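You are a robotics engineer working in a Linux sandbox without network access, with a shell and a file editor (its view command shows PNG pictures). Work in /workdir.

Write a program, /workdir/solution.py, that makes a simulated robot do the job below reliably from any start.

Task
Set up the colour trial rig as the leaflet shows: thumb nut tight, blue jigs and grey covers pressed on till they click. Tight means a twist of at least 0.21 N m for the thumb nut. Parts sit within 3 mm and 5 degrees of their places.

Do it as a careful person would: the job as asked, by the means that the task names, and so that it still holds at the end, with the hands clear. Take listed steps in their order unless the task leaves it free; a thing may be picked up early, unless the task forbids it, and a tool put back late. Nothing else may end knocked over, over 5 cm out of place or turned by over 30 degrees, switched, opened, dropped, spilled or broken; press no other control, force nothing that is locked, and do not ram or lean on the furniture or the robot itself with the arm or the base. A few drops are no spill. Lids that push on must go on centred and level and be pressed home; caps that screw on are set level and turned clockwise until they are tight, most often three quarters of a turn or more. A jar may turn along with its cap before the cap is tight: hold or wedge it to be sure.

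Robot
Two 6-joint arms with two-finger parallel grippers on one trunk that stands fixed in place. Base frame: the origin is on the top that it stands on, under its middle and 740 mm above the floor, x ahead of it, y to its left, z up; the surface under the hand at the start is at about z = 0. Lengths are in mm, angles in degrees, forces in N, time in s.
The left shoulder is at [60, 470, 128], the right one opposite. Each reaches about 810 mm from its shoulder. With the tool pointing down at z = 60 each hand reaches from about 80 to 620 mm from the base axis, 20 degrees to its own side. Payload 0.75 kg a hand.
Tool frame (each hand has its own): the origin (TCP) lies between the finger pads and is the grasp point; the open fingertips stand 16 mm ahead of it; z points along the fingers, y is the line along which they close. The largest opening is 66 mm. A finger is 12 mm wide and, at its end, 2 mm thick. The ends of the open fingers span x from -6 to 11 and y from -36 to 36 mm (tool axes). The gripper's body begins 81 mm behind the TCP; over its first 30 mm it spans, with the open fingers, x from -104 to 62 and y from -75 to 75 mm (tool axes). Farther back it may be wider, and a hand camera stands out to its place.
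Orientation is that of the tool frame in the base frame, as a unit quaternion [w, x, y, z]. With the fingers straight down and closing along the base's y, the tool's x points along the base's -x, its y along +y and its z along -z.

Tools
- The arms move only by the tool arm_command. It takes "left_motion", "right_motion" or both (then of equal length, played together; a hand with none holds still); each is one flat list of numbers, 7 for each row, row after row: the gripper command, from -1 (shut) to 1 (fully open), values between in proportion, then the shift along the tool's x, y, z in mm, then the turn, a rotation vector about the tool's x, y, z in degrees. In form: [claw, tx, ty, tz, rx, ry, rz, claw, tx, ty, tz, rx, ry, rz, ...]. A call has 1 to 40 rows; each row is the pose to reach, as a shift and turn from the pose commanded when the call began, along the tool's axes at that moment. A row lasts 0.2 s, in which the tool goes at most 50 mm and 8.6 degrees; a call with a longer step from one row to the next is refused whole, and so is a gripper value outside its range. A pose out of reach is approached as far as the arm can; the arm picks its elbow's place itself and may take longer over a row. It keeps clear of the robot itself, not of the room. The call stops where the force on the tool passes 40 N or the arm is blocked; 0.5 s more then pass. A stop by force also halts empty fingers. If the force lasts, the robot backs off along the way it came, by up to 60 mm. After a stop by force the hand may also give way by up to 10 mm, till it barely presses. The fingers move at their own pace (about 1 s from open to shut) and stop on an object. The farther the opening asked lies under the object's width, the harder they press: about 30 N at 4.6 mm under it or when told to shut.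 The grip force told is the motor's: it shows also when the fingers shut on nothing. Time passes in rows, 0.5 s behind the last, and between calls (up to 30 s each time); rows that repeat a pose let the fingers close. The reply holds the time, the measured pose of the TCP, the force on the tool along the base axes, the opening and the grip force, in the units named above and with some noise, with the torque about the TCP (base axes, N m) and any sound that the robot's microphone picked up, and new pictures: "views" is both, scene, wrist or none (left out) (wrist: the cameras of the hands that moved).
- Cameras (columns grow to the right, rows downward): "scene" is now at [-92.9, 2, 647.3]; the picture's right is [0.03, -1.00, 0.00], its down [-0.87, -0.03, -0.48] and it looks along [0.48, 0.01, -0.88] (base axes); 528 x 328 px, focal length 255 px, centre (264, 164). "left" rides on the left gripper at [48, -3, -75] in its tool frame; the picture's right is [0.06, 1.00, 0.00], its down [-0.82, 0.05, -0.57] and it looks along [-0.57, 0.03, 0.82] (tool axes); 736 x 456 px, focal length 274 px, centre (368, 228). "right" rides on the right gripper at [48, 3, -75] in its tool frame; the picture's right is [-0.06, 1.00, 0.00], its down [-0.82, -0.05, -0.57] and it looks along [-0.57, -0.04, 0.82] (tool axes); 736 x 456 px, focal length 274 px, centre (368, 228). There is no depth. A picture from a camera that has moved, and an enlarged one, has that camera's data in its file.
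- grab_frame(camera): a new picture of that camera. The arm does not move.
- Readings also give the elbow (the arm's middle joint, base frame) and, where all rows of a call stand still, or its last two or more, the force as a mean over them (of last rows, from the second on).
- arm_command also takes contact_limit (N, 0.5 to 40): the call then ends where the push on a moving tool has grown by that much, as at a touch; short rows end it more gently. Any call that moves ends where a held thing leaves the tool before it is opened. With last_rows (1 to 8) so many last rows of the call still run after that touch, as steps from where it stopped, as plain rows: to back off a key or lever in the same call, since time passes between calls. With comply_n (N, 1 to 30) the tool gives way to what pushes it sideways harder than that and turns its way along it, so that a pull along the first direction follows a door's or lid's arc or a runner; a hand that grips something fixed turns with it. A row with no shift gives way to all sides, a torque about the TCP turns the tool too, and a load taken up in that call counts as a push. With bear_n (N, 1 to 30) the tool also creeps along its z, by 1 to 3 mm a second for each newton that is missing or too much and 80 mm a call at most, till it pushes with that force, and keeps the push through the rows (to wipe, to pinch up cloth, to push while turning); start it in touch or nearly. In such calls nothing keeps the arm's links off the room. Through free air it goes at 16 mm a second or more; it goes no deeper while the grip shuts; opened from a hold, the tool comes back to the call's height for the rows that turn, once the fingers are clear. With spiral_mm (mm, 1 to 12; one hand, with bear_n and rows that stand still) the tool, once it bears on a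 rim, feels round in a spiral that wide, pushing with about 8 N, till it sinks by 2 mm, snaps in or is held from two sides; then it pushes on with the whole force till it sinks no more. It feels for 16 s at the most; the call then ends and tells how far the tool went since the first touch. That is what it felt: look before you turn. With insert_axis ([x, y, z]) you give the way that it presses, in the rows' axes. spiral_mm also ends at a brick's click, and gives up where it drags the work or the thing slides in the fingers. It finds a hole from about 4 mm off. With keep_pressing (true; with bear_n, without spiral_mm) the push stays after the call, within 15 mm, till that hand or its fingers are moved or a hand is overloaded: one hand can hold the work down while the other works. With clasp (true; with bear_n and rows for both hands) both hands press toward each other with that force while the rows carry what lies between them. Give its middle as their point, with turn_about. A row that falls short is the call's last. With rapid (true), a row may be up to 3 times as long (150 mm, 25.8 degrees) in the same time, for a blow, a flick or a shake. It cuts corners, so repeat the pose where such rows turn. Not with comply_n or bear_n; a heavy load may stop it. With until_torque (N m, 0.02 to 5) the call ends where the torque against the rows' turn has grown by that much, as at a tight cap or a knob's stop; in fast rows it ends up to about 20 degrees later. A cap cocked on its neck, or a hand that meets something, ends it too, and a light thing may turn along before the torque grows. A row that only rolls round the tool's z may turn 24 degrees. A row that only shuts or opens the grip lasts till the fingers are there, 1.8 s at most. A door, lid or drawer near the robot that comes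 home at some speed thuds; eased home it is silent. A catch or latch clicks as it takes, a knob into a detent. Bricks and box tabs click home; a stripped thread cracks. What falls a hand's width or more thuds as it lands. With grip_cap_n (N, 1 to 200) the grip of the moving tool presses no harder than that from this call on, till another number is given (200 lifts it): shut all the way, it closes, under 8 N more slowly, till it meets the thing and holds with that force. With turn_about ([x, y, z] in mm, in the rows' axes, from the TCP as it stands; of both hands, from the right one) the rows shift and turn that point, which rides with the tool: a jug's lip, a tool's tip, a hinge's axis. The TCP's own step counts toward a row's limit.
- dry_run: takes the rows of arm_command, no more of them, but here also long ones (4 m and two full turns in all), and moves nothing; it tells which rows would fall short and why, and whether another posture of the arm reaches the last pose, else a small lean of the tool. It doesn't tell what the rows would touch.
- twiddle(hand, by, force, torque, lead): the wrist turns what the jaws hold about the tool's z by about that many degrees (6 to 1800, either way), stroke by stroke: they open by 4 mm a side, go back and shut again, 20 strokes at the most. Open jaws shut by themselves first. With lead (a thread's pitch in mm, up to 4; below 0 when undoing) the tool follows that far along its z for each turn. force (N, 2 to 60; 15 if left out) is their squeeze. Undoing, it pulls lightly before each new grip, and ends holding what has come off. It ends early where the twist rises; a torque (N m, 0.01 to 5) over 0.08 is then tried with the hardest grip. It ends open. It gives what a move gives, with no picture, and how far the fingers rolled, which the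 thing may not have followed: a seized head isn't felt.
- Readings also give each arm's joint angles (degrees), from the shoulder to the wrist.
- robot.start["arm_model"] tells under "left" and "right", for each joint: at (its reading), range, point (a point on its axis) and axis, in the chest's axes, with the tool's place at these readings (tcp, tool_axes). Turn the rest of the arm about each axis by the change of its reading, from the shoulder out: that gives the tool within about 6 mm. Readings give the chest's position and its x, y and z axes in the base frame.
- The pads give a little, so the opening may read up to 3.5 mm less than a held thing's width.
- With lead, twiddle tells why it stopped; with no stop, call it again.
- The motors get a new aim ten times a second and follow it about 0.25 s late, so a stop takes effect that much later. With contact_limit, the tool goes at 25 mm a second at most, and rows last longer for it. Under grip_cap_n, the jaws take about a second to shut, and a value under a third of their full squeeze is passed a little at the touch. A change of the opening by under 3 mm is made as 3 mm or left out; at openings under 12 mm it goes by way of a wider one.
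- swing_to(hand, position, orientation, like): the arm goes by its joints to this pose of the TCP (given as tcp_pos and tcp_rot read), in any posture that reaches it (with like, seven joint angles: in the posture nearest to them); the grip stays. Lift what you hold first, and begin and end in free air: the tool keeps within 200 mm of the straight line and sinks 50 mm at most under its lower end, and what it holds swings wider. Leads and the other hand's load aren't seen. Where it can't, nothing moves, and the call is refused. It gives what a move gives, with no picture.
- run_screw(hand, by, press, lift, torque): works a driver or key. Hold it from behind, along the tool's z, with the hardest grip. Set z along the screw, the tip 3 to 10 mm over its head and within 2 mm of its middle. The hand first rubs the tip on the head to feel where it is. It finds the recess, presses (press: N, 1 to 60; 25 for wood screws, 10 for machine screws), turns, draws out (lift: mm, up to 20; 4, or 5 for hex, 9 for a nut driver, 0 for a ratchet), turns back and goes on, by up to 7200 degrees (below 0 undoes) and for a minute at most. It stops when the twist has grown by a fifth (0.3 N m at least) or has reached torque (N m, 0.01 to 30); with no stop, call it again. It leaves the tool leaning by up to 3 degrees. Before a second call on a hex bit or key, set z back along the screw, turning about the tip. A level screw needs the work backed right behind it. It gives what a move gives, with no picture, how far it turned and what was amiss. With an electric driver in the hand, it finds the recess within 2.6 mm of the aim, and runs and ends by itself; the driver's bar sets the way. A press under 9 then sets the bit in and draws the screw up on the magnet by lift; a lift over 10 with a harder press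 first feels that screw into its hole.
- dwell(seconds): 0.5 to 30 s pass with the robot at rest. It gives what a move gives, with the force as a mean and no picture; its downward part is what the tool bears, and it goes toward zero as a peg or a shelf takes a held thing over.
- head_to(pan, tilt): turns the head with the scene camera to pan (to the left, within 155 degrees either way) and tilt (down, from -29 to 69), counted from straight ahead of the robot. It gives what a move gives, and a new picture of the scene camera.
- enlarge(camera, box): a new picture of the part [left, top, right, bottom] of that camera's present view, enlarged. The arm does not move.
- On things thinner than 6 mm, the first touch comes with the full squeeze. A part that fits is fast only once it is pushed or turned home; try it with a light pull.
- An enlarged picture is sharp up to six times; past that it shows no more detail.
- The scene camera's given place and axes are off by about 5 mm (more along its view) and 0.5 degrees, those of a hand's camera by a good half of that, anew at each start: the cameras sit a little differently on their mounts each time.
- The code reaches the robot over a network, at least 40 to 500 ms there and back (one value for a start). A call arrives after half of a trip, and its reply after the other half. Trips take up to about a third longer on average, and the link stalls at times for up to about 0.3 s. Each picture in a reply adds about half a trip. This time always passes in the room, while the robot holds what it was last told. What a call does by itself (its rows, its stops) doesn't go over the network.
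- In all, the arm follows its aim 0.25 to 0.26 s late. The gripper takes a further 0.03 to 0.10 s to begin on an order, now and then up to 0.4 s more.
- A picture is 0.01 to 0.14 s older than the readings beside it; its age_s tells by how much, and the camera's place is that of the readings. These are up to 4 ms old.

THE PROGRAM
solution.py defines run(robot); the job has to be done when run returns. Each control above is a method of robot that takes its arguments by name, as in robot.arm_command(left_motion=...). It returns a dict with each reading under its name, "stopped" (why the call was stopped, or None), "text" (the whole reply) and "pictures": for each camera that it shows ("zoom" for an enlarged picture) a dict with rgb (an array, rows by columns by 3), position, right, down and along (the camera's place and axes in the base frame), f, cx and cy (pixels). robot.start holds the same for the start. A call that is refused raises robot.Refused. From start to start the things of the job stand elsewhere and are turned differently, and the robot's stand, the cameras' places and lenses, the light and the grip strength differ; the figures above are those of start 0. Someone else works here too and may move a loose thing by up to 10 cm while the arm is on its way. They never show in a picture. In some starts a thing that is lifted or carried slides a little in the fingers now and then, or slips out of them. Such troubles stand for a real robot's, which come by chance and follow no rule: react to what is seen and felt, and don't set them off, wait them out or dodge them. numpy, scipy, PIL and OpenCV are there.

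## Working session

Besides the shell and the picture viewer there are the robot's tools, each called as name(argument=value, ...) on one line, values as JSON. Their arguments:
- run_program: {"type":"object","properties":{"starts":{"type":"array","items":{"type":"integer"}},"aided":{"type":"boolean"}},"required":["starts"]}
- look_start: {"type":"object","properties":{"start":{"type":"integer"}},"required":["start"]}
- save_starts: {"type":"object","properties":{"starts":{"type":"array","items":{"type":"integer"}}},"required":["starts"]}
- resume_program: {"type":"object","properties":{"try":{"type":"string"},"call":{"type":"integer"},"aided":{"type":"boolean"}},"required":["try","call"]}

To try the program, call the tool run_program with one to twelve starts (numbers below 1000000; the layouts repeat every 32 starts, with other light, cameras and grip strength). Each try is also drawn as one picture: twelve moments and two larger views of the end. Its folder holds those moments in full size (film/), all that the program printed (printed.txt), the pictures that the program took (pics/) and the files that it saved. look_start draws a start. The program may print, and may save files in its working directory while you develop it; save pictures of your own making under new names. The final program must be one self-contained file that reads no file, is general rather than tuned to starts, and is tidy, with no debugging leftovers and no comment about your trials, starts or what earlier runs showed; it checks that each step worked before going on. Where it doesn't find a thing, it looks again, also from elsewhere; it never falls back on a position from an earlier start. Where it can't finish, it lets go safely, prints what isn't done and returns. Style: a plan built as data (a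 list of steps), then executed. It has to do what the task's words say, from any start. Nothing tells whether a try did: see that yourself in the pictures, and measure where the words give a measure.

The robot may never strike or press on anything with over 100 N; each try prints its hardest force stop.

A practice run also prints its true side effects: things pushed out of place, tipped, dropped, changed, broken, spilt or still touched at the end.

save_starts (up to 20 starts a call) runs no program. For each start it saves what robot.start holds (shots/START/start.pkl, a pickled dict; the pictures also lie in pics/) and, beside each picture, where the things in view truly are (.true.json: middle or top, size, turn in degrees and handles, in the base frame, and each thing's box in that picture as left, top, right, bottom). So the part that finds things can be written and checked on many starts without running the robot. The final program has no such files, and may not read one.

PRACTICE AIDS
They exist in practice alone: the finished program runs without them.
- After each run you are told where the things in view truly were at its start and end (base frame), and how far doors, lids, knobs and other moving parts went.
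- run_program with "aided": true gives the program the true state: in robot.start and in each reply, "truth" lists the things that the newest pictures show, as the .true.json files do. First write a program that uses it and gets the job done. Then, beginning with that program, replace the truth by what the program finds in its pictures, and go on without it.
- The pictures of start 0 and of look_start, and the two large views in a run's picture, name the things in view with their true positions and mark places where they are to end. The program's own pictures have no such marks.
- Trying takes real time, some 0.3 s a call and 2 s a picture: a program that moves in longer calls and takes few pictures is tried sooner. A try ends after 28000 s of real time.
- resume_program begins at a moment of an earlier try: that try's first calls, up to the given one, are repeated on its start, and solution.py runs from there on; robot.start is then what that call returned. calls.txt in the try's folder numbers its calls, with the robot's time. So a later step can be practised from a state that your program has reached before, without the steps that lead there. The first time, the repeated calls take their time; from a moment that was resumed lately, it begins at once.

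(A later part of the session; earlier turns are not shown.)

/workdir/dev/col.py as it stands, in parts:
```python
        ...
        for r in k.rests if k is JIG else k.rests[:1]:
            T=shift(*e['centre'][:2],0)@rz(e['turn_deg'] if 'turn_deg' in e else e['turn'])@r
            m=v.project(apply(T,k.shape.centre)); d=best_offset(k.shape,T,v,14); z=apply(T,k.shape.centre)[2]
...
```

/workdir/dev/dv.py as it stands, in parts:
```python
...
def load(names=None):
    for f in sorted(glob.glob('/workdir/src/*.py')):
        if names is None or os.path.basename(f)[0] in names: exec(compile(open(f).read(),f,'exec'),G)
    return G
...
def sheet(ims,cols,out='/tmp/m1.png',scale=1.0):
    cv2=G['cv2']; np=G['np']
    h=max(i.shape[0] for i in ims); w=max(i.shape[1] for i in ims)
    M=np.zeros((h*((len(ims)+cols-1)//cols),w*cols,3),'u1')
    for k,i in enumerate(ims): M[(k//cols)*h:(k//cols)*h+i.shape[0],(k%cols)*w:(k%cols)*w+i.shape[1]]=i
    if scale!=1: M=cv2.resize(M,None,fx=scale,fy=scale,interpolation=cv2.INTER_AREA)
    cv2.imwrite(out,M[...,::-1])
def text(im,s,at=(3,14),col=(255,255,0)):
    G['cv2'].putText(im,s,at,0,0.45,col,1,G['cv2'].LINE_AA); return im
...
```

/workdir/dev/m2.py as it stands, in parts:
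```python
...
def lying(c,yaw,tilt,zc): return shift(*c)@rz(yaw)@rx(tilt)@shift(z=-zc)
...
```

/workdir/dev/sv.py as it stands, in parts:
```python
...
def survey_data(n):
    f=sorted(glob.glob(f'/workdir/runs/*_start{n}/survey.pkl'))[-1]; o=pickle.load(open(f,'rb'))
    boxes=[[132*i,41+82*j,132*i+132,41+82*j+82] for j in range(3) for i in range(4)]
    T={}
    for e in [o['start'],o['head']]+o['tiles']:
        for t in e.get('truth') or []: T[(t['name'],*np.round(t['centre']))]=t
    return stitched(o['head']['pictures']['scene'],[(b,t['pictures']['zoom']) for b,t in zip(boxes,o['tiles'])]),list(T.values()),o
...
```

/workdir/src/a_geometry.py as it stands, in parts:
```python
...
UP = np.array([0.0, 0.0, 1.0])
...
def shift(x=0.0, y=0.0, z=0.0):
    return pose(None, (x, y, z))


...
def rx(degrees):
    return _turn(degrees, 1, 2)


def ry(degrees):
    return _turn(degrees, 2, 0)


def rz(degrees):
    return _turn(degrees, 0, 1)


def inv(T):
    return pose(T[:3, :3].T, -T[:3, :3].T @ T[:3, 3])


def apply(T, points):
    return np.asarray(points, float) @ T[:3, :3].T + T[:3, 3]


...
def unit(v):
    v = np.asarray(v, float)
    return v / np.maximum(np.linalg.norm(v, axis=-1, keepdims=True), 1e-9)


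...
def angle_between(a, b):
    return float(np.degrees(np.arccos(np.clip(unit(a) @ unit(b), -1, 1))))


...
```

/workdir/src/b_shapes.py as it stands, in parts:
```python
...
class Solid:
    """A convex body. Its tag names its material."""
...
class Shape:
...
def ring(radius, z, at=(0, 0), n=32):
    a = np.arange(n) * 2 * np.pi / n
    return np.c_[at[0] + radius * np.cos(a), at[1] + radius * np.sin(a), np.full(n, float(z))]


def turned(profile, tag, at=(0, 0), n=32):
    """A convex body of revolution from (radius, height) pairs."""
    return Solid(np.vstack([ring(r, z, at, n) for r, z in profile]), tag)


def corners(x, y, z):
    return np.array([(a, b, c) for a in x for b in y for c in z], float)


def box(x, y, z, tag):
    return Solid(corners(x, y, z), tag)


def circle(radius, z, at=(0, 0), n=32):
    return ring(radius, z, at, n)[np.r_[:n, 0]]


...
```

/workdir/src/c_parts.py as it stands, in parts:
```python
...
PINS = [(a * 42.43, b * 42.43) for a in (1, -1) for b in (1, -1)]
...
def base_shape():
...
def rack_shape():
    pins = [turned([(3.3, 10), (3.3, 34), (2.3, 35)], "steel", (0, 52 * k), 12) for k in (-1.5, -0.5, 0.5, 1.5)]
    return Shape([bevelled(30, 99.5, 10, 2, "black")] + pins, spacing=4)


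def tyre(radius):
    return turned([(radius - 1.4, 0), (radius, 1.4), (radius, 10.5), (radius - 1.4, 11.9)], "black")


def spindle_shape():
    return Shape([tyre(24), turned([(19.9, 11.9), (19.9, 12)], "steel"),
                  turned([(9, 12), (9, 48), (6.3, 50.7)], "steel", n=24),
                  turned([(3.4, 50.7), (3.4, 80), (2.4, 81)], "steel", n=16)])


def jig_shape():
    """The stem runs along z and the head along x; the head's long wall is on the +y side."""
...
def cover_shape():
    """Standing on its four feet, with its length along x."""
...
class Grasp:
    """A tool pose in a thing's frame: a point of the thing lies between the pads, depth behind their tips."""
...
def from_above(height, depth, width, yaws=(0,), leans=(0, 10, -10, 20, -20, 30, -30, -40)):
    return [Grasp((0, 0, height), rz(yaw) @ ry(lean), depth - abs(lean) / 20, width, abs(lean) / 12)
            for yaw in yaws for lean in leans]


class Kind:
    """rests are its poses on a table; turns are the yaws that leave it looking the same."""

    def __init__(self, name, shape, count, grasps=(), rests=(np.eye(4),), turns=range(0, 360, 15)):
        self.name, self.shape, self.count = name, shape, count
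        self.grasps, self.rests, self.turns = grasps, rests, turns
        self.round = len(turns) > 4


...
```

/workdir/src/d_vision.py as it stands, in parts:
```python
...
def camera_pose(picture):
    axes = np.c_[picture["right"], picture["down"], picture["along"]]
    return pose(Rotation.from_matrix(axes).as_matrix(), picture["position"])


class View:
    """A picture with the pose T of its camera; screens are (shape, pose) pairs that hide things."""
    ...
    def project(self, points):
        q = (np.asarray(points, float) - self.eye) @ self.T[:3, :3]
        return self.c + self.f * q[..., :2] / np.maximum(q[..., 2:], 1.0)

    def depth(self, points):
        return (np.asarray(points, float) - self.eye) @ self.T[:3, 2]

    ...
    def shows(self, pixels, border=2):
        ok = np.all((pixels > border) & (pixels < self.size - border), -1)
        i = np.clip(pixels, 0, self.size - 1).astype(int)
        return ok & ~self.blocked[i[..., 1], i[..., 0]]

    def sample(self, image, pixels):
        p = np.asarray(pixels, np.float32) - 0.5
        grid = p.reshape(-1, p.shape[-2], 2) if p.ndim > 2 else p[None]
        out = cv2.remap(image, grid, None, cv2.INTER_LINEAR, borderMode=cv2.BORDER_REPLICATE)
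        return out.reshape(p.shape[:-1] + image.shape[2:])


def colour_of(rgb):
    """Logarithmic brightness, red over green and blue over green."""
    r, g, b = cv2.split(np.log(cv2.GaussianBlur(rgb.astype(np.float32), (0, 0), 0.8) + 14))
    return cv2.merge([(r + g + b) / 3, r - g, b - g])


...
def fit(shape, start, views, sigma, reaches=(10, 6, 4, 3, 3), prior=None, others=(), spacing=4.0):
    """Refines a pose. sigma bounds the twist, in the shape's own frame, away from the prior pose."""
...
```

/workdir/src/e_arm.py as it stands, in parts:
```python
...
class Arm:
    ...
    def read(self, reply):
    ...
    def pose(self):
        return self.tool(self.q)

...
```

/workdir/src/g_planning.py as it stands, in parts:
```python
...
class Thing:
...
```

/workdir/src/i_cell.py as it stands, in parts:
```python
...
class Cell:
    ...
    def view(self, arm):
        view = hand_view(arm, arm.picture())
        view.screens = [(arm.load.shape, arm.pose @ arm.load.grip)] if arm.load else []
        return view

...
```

```bash
cd /workdir && sed -i "s/e\['turn_deg'\] if 'turn_deg' in e else e\['turn'\]/e['yaw']/" dev/col.py && python3 dev/col.py && python3 - <<'E'
import pickle,numpy as np,sys
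sys.path.insert(0,'dev'); from dv import *; load('a'); import cv2
np.set_printoptions(precision=2,suppress=True)
S,_=pickle.load(open('dev/col.pkl','rb')); ims=[]
for k,X in S.items():
    print(k,len(X),np.percentile(X,[5,50,95],axis=0).T.ravel())
    im=np.full((200,400,3),255,'u1')
    for off,(a,b,ra,rb) in zip((0,200),((1,2,(-1,2.2),(-2,1.2)),(1,0,(-1,2.2),(-2,1.2)))):
        H=np.histogram2d(X[:,b],X[:,a],200,(rb,ra))[0][::-1]; im[:,off:off+200]=(255-np.clip(np.log1p(H)*90,0,255))[...,None]
        cv2.drawMarker(im,(off+62,75),(255,0,0),0,7); im[:,off]=0
    im[0]=0; ims.append(text(im,k,col=(0,0,255)))
sheet(ims,3)
E
```

```text
0 [ 4.8  -0.19  0.04] 16 set()
   low thumb nut [212.0, 21.0, 8.0] 0.72
1 [ 5.01 -0.11 -0.03] 16 set()
2 [ 5.14 -0.1  -0.07] 16 set()
   low spray shield [392.0, 212.0, 10.0] 0.56
   low thumb nut [183.0, 89.0, 8.0] 0.68
   low trial jig [419.0, -144.0, 14.0] 0.74
   low trial jig [414.0, -304.0, 14.0] 0.7
3 [ 4.83 -0.16 -0.05] 16 set()
   low thumb nut [60.0, 85.0, 8.0] 0.73
   low trial jig [507.0, -310.0, 14.0] 0.71
   low trial jig [444.0, -363.0, 13.0] 0.47
4 [ 4.82 -0.19  0.01] 16 set()
   low trial jig [518.0, -166.0, 13.0] 0.46
5 [ 4.83 -0.19 -0.01] 16 set()
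   low thumb nut [349.0, 199.0, 8.0] 0.73
6 [ 5.08 -0.13 -0.04] 16 set()
   low trial jig [430.0, -309.0, 13.0] 0.64
7 [ 4.79 -0.14 -0.02] 16 set()
   low spray shield [438.0, 245.0, 10.0] 0.5
   low thumb nut [292.0, 151.0, 8.0] 0.72
   low trial jig [462.0, 180.0, 13.0] 0.71
   low primed cover [552.0, -386.0, 12.0] 0.69
8 [ 5.06 -0.16  0.01] 16 set()
   low thumb nut [440.0, -130.0, 8.0] 0.62
   low trial jig [411.0, -291.0, 12.0] 0.66
   low trial jig [534.0, -357.0, 14.0] 0.64
9 [ 4.76 -0.17 -0.03] 16 set()
   low thumb nut [215.0, 141.0, 8.0] 0.66
   low trial jig [328.0, -131.0, 10.0] 0.65
10 [ 4.91 -0.23  0.05] 16 set()
11 [ 4.86 -0.14 -0.03] 16 set()
   low thumb nut [173.0, 230.0, 8.0] 0.73
   low trial jig [243.0, 76.0, 19.0] 0.66
13 [ 4.92 -0.13 -0.02] 16 set()
   low spray shield [420.0, 137.0, 10.0] 0.65
14 [ 4.91 -0.11 -0.08] 16 set()
   low trial jig [373.0, -249.0, 49.0] 0.33
16 [ 4.95 -0.2   0.01] 16 set()
   low drive wheel [170.0, 236.0, 12.0] 0.67
   low spray shield [387.0, 205.0, 10.0] 0.51
   low drip cone [454.0, -37.0, 10.0] 0.4
   low wheel spindle [203.0, 371.0, 41.0] 0.34
   low wheel spindle [391.0, 347.0, 41.0] 0.37
   low wheel spindle [534.0, 302.0, 41.0] 0.39
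   low thumb nut [212.0, 102.0, 8.0] 0.66
   low trial jig [358.0, -306.0, 12.0] 0.3
17 [ 4.8  -0.15 -0.02] 16 set()
   low trial jig [467.0, -242.0, 13.0] 0.47
21 [ 4.97 -0.18 -0.01] 16 set()
   low primed cover [403.0, -501.0, 12.0] 0.72
   low trial jig [440.0, -202.0, 12.0] 0.71
red 4800 [-0.89 -0.54 -0.43  1.19  1.35  1.45  0.09  0.11  0.14]
black 24300 [-1.33 -1.03 -0.74  0.01  0.08  0.18  0.04  0.09  0.12]
white 3900 [-0.04  0.31  0.37  0.11  0.17  0.24  0.01  0.03  0.04]
steel 19500 [-0.32 -0.07  0.24  0.02  0.08  0.11  0.01  0.07  0.09]
yellow 20100 [-1.16 -0.3   0.03  0.27  0.32  0.38 -1.28 -1.   -0.58]
jig 10800 [-0.72 -0.15  0.22 -0.15  0.24  0.66 -0.1   0.35  0.5 ]
stem 10723 [-1.16 -0.63 -0.02  0.07  0.15  0.45  0.    0.1   0.14]
cover 9600 [-0.37  0.09  0.24  0.03  0.05  0.13  0.09  0.13  0.14]
table 94656 [-0.77 -0.    0.35 -0.09 -0.    0.22 -0.02 -0.    0.16]
brass 2400 [-1.03 -0.5  -0.36  0.07  0.31  0.36 -0.91 -0.79 -0.09]
```

View /tmp/m1.png

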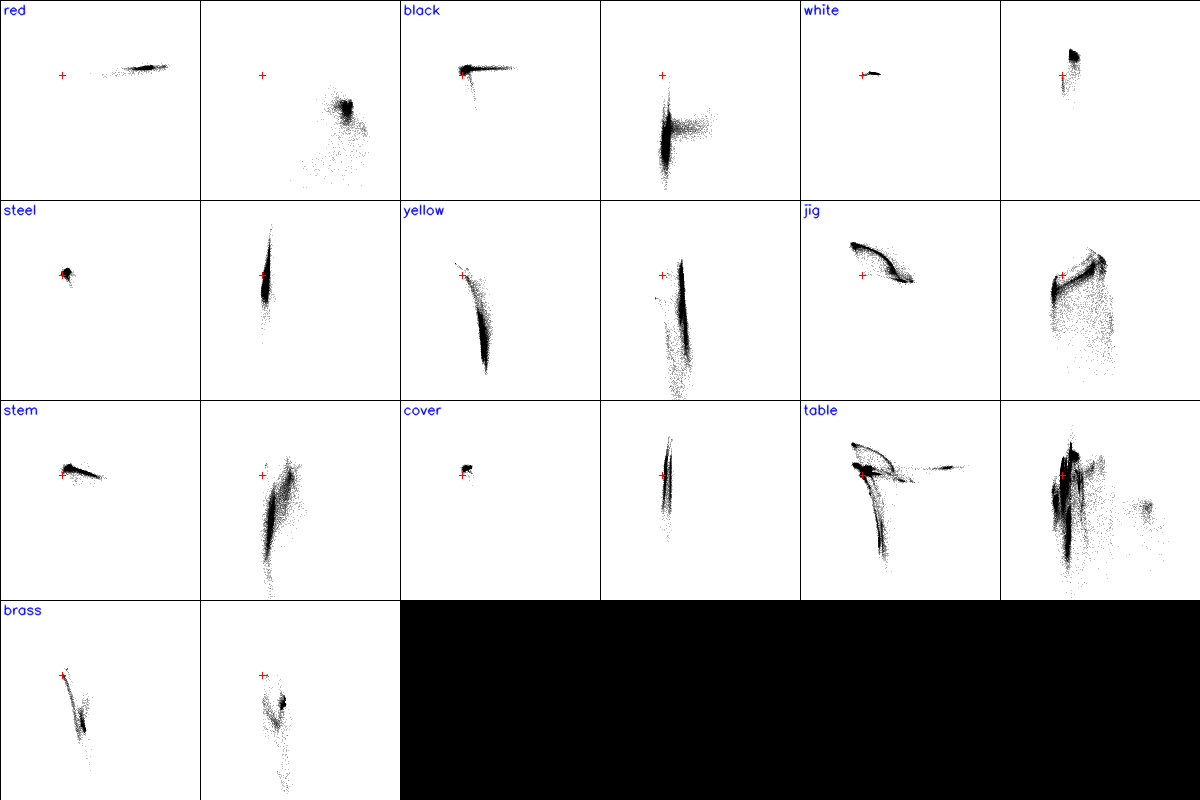

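```bash
cd /workdir && python3 - <<'E'
import sys; sys.path.insert(0,'/workdir/dev')
from sv import *; globals().update(load('abcd'))
np.set_printoptions(precision=2,suppress=True,linewidth=190)
ims=[]
for n in (0,2,10,16):
    p,TT,o=survey_data(n); v=View(p,camera_pose(p)); C=colour_of(v.rgb)
    g=np.stack(np.meshgrid(np.arange(760,-20,-2.),np.arange(600,-760,-2.),indexing='ij'),-1); uv=v.project(np.dstack([g,0*g[...,0]])); c=v.sample(C,uv); t=np.median(c[60:350,100:580].reshape(-1,3),0); d=c-t
    ims+=[v.sample(v.rgb,uv),np.clip(128+np.dstack([d[...,1]*900,d[...,0]*60,d[...,2]*900]),0,255).astype('u1')]
sheet(ims,2)
E
```

```text
(no output)
```

View /tmp/m1.png

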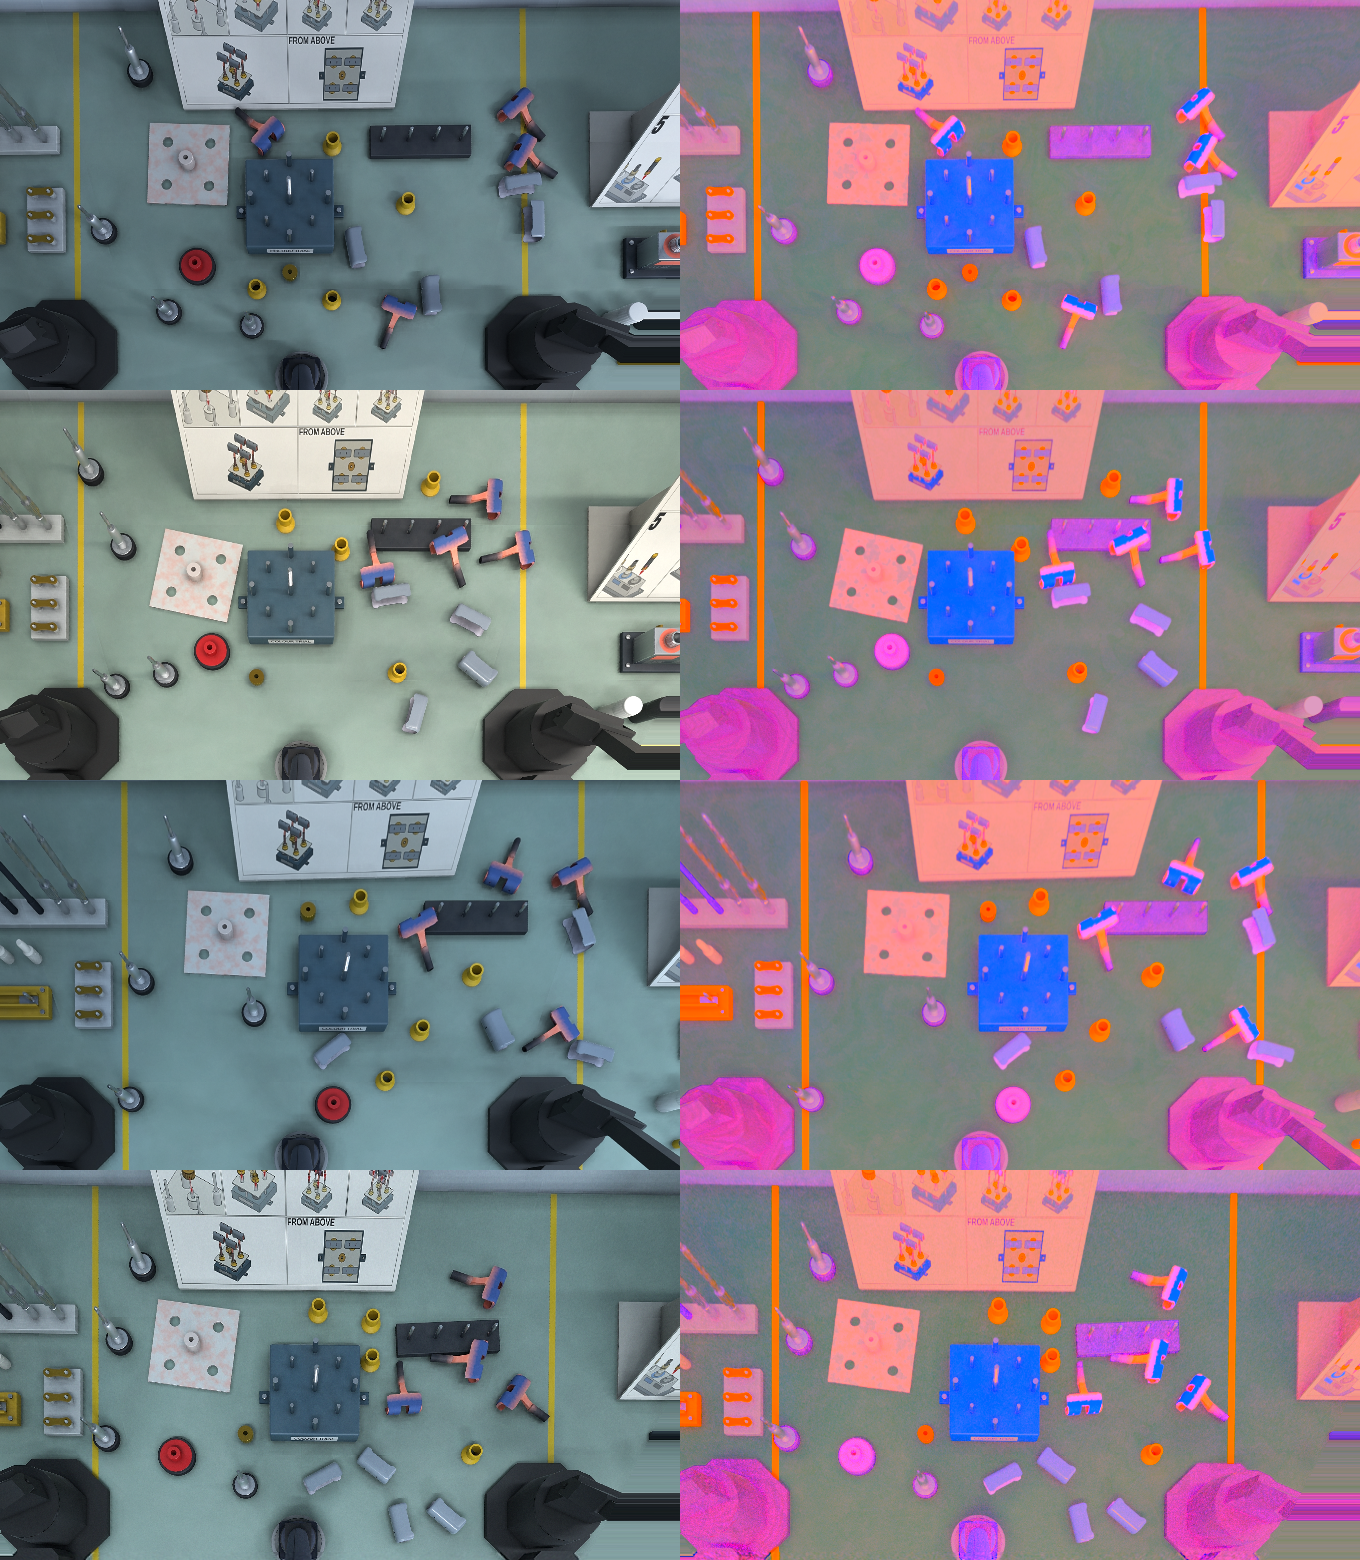

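```bash
cd /workdir && python3 - <<'E'
p='src/c_parts.py'; s=open(p).read()
i=s.index('class Kind:')
s=s[:i]+'''def toppled(tilt, shape):
    """The shape lying on the table, tipped about its x."""
    T = rx(tilt) @ shift(*-shape.centre)
    return shift(z=-apply(T, shape.points)[:, 2].min()) @ T


class Kind:
    """tilts are the ways it can lie on a table, the handiest first; turns are the yaws that leave it the same."""

    def __init__(self, name, shape, colour, count=1, grasps=(), tilts=(0,), turns=range(0, 360, 15)):
        self.name, self.shape, self.colour, self.count = name, shape, colour, count
        self.grasps, self.turns, self.round = grasps, turns, len(turns) > 4
        self.rests = [toppled(tilt, shape) for tilt in tilts]


BASE = Kind("base", base_shape(), "base", turns=(0, 180))
RACK = Kind("rack", rack_shape(), "black", turns=(0, 180))
LEAFLET = Kind("leaflet", Shape([Solid(np.vstack([corners((0, 190), (-210, 210), [0]),
                                                  corners([150], (-210, 210), [260])]), "paper")], spacing=10),
               "paper", turns=(0,))
WHEEL = Kind("drive wheel", Shape([tyre(35.6), turned([(30.9, 11.9), (30.9, 12)], "red"),
                                   turned([(12, 12), (12, 24.1)], "red")], [circle(5.4, 24.1)]),
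             "red", 1, from_above(19.5, 5, 24))
SPINDLE = Kind("wheel spindle", spindle_shape(), "black", 4, from_above(35, 10, 18), (0, 106.6))
SHIELD = Kind("spray shield", Shape([box((-80, 80), (-80, 80), (0, 2.3), "white"),
                                     turned([(13.9, 2.3), (13.9, 18.6)], "white")],
                                    [circle(4.6, 18.6)] + [circle(10.5, 2.3, at) for at in PINS], 4),
              "white", 1, from_above(11.5, 6.5, 27.8, range(0, 90, 15)), turns=(0, 90, 180, 270))
NUT = Kind("thumb nut", Shape([turned([(14.8, 0), (14.8, 15.2)], "brass")], [circle(4.4, 15.2), circle(14.7, 15.2)]),
           "brass", 1, from_above(8.5, 5.5, 29.6), (0, 90))
CONE = Kind("drip cone", Shape([turned([(18.9, 0), (18.9, 2), (13, 9)], "yellow"),
                                turned([(13, 9), (13, 20)], "yellow")], [circle(9.5, 20)]),
            "yellow", 4, from_above(15.5, 5, 26), (0, 108, 180))
JIG = Kind("trial jig", jig_shape(), "jig", 4,
           [Grasp((0, 0, at), rz(yaw) @ ry(-lean), 3.5, 12.3, abs(lean - 50) / 10 + abs(at - 29) / 6)
            for at in (29, 34, 22) for lean in (50, 56, 63, 70) for yaw in (90, -90)], (87.4, -86.8), (0,))
COVER = Kind("primed cover", cover_shape(), "cover", 4, from_above(19, 6, 25.2), (0, 90), (0, 180))
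FIXTURES = (BASE, LEAFLET, RACK)
PARTS = (WHEEL, SPINDLE, SHIELD, NUT, CONE, JIG, COVER)
'''
open(p,'w').write(s)
E
cat > src/h_survey.py <<'E'
# --------------------------------------------------------------------------
# Finding things: a picture is laid flat on the table and matched by colour
# --------------------------------------------------------------------------

CELL = 2.0
GRID = np.stack(np.meshgrid(np.arange(-60, 730, CELL), np.arange(-900, 760, CELL), [0.0], indexing="ij"), -1)[:, :, 0]
BENCH = (GRID[..., 0] < 700) & (GRID[..., 1] > -740) & (GRID[..., 1] < 560)
BLACK, ORANGE = (-3, -0.55, 0, 0.35, 0, 0.22), (-1.2, 0.6, 0.2, 0.9, -0.25, 0.45)
PALETTE = {  # ranges of brightness, red over green and blue over green, counted from the table's
    "table": [(-0.9, 0.45, -0.06, 0.035, -0.06, 0.04)],
    "base": [(-1.2, -0.25, -0.2, -0.025, 0.06, 0.24)],
    "paper": [(-0.25, 0.8, 0.07, 0.17, -0.02, 0.075)],
    "white": [(0, 0.8, 0.07, 0.32, -0.02, 0.07)],
    "steel": [(-0.55, 0.8, 0.035, 0.15, 0.025, 0.12)],
    "cover": [(-0.7, 0.7, 0, 0.17, 0.085, 0.2)],
    "red": [(-1.8, 0.2, 0.8, 2.2, -0.1, 0.35)],
    "yellow": [(-1.6, 0.4, 0.12, 0.55, -2, -0.3)],
    "brass": [(-1.8, -0.2, 0.12, 0.55, -1.3, -0.2)],
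    "jig": [(-1.2, 0.4, -0.3, 0.3, 0.24, 0.7), ORANGE],
    "stem": [BLACK, ORANGE],
    "black": [BLACK],
}
ZOOM = 4
TILES = [[132 * i, 41 + 82 * j, 132 * i + 132, 123 + 82 * j] for j in range(3) for i in range(4)]


def stitched(overview, tiles):
    """One sharp picture from an overview and enlarged parts of it, in the overview's colours."""
    rgb = cv2.resize(overview["rgb"], None, fx=ZOOM, fy=ZOOM, interpolation=cv2.INTER_CUBIC)
    for (left, top, right, bottom), tile in zip(TILES, tiles):
        coarse = overview["rgb"][top:bottom, left:right].astype(np.float32)
        small = cv2.resize(tile["rgb"], coarse.shape[1::-1], interpolation=cv2.INTER_AREA).astype(np.float32)
        ratio = (cv2.GaussianBlur(coarse, (0, 0), 9) + 8) / (cv2.GaussianBlur(small, (0, 0), 9) + 8)
        size = ((right - left) * ZOOM, (bottom - top) * ZOOM)
        sharp = (cv2.resize(tile["rgb"], size, interpolation=cv2.INTER_AREA) + 8.0) * cv2.resize(ratio, size) - 8
        rgb[top * ZOOM:bottom * ZOOM, left * ZOOM:right * ZOOM] = np.clip(sharp, 0, 255)
    return dict(overview, rgb=rgb, **{key: overview[key] * ZOOM for key in ("f", "cx", "cy")})


def grown(mask, mm):
    size = 2 * int(round(mm / CELL)) + 1
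    return cv2.dilate(mask.astype(np.uint8), cv2.getStructuringElement(cv2.MORPH_ELLIPSE, (size, size))) > 0


def window(image, corner, size):
    """A part of a map, with zeros where it reaches over the map's edge."""
    out = np.zeros(size, np.float32)
    low, high = np.clip(corner, 0, image.shape), np.clip(corner + size, 0, image.shape)
    if np.all(high > low):
        a, b = low - corner, high - corner
        out[a[0]:b[0], a[1]:b[1]] = image[low[0]:high[0], low[1]:high[1]]
    return out


class Overhead:
    """A view laid flat on the table: where each material's colour shows, and what is accounted for."""

    def __init__(self, view, known=()):
        self.view = view
        pixels = view.project(GRID)
        self.open = view.shows(pixels) & (view.depth(GRID) > 20)
        for shape, T in view.screens:
            self.open &= ~grown(self.painted(shape, T) > 0, 6)
        colours = view.sample(colour_of(view.rgb), pixels)
        bare = self.open & BENCH & (GRID[..., 0] > 60)
        for thing in known:
            bare &= self.painted(thing.shape, thing.T) == 0
        colours -= self.table_colour(colours[bare if bare.any() else BENCH])
        self.maps = {tag: np.any([cv2.inRange(colours, r[::2], r[1::2]) for r in ranges], 0) & self.open
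                     for tag, ranges in PALETTE.items()}
        self.odd = self.open & ~self.maps["table"]
        for thing in known:
            self.account_for(thing)

    @staticmethod
    def table_colour(colours):
        """The commonest greenish colour."""
        colours = colours[::max(len(colours) // 3000, 1)]
        green = colours[colours[:, 1] <= np.percentile(colours[:, 1], 70)]
        crowd = cKDTree(green[:, 1:]).query_ball_point(green[:, 1:], 0.02, return_length=True)
        return np.median(green[np.abs(green[:, 1:] - green[crowd.argmax(), 1:]).max(1) < 0.04], 0)

    def cast(self, points):
        """The map cells (row, column) on which points show."""
        eye = self.view.eye
        flat = eye[:2] + (points[..., :2] - eye[:2]) * eye[2] / np.maximum(eye[2] - points[..., 2:], 0.12 * eye[2])
        return (flat - GRID[0, 0, :2]) / CELL

    def painted(self, shape, T, corner=(0, 0), size=GRID.shape[:2]):
        """For each cell the number of the shape's solid that shows there, or 0."""
        image = np.zeros(size, np.uint8)
        eye = apply(inv(T), self.view.eye)
        for k in np.argsort([-np.linalg.norm(s.centre - eye) for s in shape.solids]):
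            cells = (self.cast(apply(T, shape.solids[k].points)) - corner)[:, ::-1] - 0.0
            hull = cv2.convexHull(cells.astype(np.float32))[:, 0]
            hull -= 0.45 * unit(hull - hull.mean(0))
            cv2.fillConvexPoly(image, np.rint(hull * 16).astype(np.int32), int(k) + 1, shift=4)
        return image

    def account_for(self, thing):
        """Takes a thing's own colours off the maps; what lies on top of it stays."""
        image, tags = self.painted(thing.shape, thing.T), [s.tag for s in thing.shape.solids]
        near = grown(image > 0, 4)
        own = np.zeros_like(near)
        for tag in set(tags):
            own |= self.maps[tag] & grown(np.isin(image, 1 + np.flatnonzero(np.array(tags) == tag)), 4)
        own = near & grown(own, 2) if thing.kind is not LEAFLET else near
        self.maps = {tag: image & ~own for tag, image in self.maps.items()}
        self.odd &= ~own

    def evidence(self, tag):
        return np.where(self.maps[tag], 1, -0.4 * self.odd - self.maps["table"]).astype(np.float32)

    def match(self, kind, T, reach, evidence):
        """Slides a thing over the map by up to reach. Returns the best score (1 at most) and pose."""
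        cells = np.clip(self.cast(apply(T, kind.shape.points)), -20, np.array(GRID.shape[:2]) + 20)
        corner = np.floor(cells.min(0)).astype(int) - 5
        size, slack = np.ceil(cells.max(0)).astype(int) + 6 - corner, int(reach / CELL)
        image, tags = self.painted(kind.shape, T, corner, size), np.array([""] + [s.tag for s in kind.shape.solids])
        layers = [((tags == tag)[image], evidence[tag]) for tag in set(tags[1:])]
        layers.append((grown(image > 0, 8) & ~grown(image > 0, 2), evidence["around"]))
        scores = sum(cv2.matchTemplate(window(source, corner - slack, size + 2 * slack), mask.astype(np.float32),
                                       cv2.TM_CCORR) for mask, source in layers) / max(np.count_nonzero(image), 1)
        best = np.unravel_index(scores.argmax(), scores.shape)
        eye, middle = self.view.eye, apply(T, kind.shape.centre)
        return scores[best], shift(*(np.array(best) - slack) * CELL * (1 - middle[2] / eye[2])) @ T

    def clues(self, kind):
        evidence = {s.tag: None for s in kind.shape.solids}
        evidence = {tag: self.evidence(tag) for tag in evidence}
        evidence["around"] = -0.7 * self.maps[kind.colour].astype(np.float32)
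        return evidence

    def seeds(self, kind, region):
        """Points of the table on which the kind's colour shows."""
        spread = kind.shape.radius / 4 / CELL
        density = cv2.GaussianBlur(self.maps[kind.colour].astype(np.float32), (0, 0), spread)
        peaks = (density == ndimage.maximum_filter(density, int(2 * spread) * 2 + 1)) & (density > 0.1) & region
        chosen = []
        for point in GRID[peaks][np.argsort(-density[peaks])][:400]:
            if all(np.linalg.norm(point - other) > 0.6 * kind.shape.radius for other in chosen):
                chosen.append(point)
        return chosen[:40]

    def guesses(self, kind, region=BENCH):
        """Likely poses of things of a kind, as (score, pose), one for each seed and way of lying."""
        evidence, eye, found = self.clues(kind), self.view.eye, []
        for seed, rest in itertools.product(self.seeds(kind, region), kind.rests):
            height = apply(rest, kind.shape.centre)[2]
            at = shift(*(seed + (eye - seed) * height / eye[2])[:2])
            span = 360 / len(kind.turns) if abs(rest[2, 2]) > 0.99 else 360
            yaws = np.arange(-8, 9, 2) if kind in FIXTURES else np.arange(0, span, 15)
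            score, T = max((self.match(kind, at @ rz(yaw) @ rest, 0.7 * kind.shape.radius + 8, evidence)
                            for yaw in yaws), key=lambda option: option[0])
            if score > 0.15 and all(np.abs(T - other).max() > 0.1 + 4 * (np.abs(T - other)[:3, :3].max() < 0.1) for _, other in found):
                found.append((score, T))
        return found
E
cat > dev/det.py <<'E'
import sys; sys.path.insert(0,'/workdir/dev')
from sv import *; st0=stitched; globals().update(load('abcdegh')); import sv; sv.stitched=st0
np.set_printoptions(precision=2,suppress=True,linewidth=190)
for n in map(int,sys.argv[1:]):
    p,TT,o=survey_data(n); v=View(p,camera_pose(p)); t0=time.time(); O=Overhead(v); print(n,'map %.1f'%(time.time()-t0))
    for k in FIXTURES+PARTS:
        t0=time.time(); g=sorted(O.guesses(k),key=lambda x:-x[0]); print(k.name,'%.1fs'%(time.time()-t0),len(O.seeds(k,BENCH)),[(round(float(s),2),*apply(T,k.shape.centre)[:2].round().astype(int).tolist(),round(angle_between(T[:3,2],UP))) for s,T in g[:9]])
        if k in FIXTURES: O.account_for(Thing(k,fit(k.shape,g[0][1],[v],(5,5,.1,.1,.1,3)).T))
E
python3 dev/det.py 0 14
```

```text
0 map 0.3
base 0.1s 1 [(0.84, 336, 20, 0)]
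leaflet 0.0s 0 []Traceback (most recent call last):
  File "/workdir/dev/det.py", line 8, in <module>
    if k in FIXTURES: O.account_for(Thing(k,fit(k.shape,g[0][1],[v],(5,5,.1,.1,.1,3)).T))
                                                        ~^^^
IndexError: list index out of range
```

```bash
cd /workdir && python3 - <<'E'
p='src/h_survey.py'; s=open(p).read()
s=s.replace("cv2.GaussianBlur(self.maps[kind.colour].astype(np.float32), (0, 0), spread)","cv2.GaussianBlur((self.maps[kind.colour] & region).astype(np.float32), (0, 0), spread)")
s=s.replace("& (density > 0.1) & region","& (density > 0.1)")
open(p,'w').write(s)
E
python3 dev/det.py 0 14
```

```text
0 map 0.2
base 0.1s 1 [(0.84, 336, 20, 0)]
leaflet 0.6s 3 [(0.36, 606, 22, 0)]
rack 0.6s 12 [(0.83, 472, -237, 0), (0.81, 35, 463, 0), (0.81, 79, -469, 0)]
drive wheel 0.0s 1 [(0.91, 224, 204, 0)]
wheel spindle 0.3s 4 [(0.52, 74, 503, 107), (0.45, 31, 407, 107), (0.43, 35, -411, 107)]
spray shield 0.2s 5 [(0.85, 432, 223, 0), (0.79, 427, -745, 0)]
thumb nut 0.7s 24 [(0.89, 209, 20, 90), (0.79, 212, 22, 0), (0.64, 459, -57, 90), (0.56, 346, -201, 90), (0.52, 465, -59, 0), (0.5, 176, 92, 90), (0.49, 158, -57, 90), (0.42, 349, -206, 0), (0.4, 177, 91, 0)]
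drip cone 2.3s 40 [(0.98, 467, -63, 0), (0.95, 463, -62, 108), (0.94, 349, -209, 0), (0.93, 345, -209, 108), (0.87, 182, 87, 0), (0.85, 174, 85, 180), (0.85, 459, -63, 180), (0.84, 343, -207, 180), (0.84, 158, -63, 0)]
trial jig 4.6s 14 [(0.86, 514, -446, 87), (0.85, 429, -462, 87), (0.7, 111, -180, 87), (0.64, 429, -462, 87), (0.63, 113, -181, 87), (0.6, 514, -446, 87), (0.55, 502, 87, 87), (0.5, 502, 87, 87), (0.36, 253, -691, 87)]
primed cover 1.4s 15 [(0.9, 164, -256, 0), (0.87, 256, -109, 0), (0.86, 165, -255, 90), (0.86, 385, -430, 90), (0.83, 382, -426, 0), (0.82, 257, -108, 90), (0.81, 310, -459, 90), (0.79, 306, -457, 0), (0.46, -28, -25, 0)]
14 map 0.4
base 0.3s 1 [(0.73, 338, -177, 0)]
leaflet 0.6s 3 [(0.33, 621, -179, 0)]
rack 0.4s 13 [(0.82, 81, -485, 0), (0.81, 44, 467, 0), (0.43, 62, -582, 0), (0.29, 459, -407, 0)]
drive wheel 0.0s 1 [(0.91, 81, 179, 0)]
wheel spindle 0.3s 3 [(0.44, 96, 411, 107), (0.42, 23, 450, 107)]
spray shield 0.2s 5 [(0.86, 438, 47, 0), (0.38, 632, 613, 0)]
thumb nut 1.0s 40 [(0.76, 260, -364, 90), (0.73, 264, -368, 0), (0.7, 489, -213, 90), (0.69, 489, -213, 90), (0.65, 532, -592, 90), (0.65, 532, -592, 90), (0.64, 319, 397, 90), (0.64, 320, 399, 90), (0.63, 285, 401, 90)]
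drip cone 1.8s 40 [(0.96, 495, -219, 0), (0.93, 266, -372, 0), (0.9, 263, -369, 108), (0.9, 492, -217, 108), (0.9, 245, -37, 0), (0.89, 242, -39, 108), (0.89, 538, -603, 0), (0.88, 242, -37, 108), (0.86, 527, -590, 108)]
trial jig 1.8s 12 [(0.89, 471, -418, 87), (0.77, 214, -578, 87), (0.72, 468, -418, 87), (0.71, 399, -261, 87), (0.68, 421, -606, 87), (0.66, 216, -580, 87), (0.56, 401, -262, 87), (0.55, 425, -605, 87), (0.3, 415, 61, 87)]
primed cover 1.2s 18 [(0.85, 183, -168, 0), (0.85, 93, -312, 0), (0.81, 185, -169, 90), (0.81, 94, -310, 90), (0.8, -26, -10, 0), (0.79, 273, -472, 0), (0.78, 277, -475, 90), (0.77, 222, -265, 0), (0.71, 226, -267, 90)]
```

```bash
cd /workdir && python3 - <<'E'
import sys; sys.path.insert(0,'/workdir/dev')
from sv import *; globals().update(load('abcd'))
p,TT,o=survey_data(2); v=View(p,camera_pose(p))
im=np.clip((v.rgb/255.)**0.55*255,0,255).astype('u1')
def loop(P,col): 
    for u,w in v.project(P): cv2.circle(im,(int(u),int(w)),1,col,-1)
for s in(1,-1):
    for r,z,c in((110,0,(255,0,0)),(80,20,(0,255,0)),(70,100,(0,255,255))): loop(ring(r,z,(60,470*s),90),c)
for r,z,c in((50,0,(255,0,0)),(40,20,(0,255,0)),(25,200,(0,255,255))): loop(ring(r,z,(0,0),90),c)
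sheet([im[620:1250,100:2050]],1,'/tmp/m1.png',0.85)
print({k:x for k,x in o['head'].items() if 'joint' in k})
E
```

```text
{'left_joint angles': [-20.6, -38.0, 0.0, 109.1, 0.5, 108.8, -20.4], 'right_joint angles': [-19.8, -37.9, 0.0, 108.7, 0.1, 108.9, -19.9]}
```

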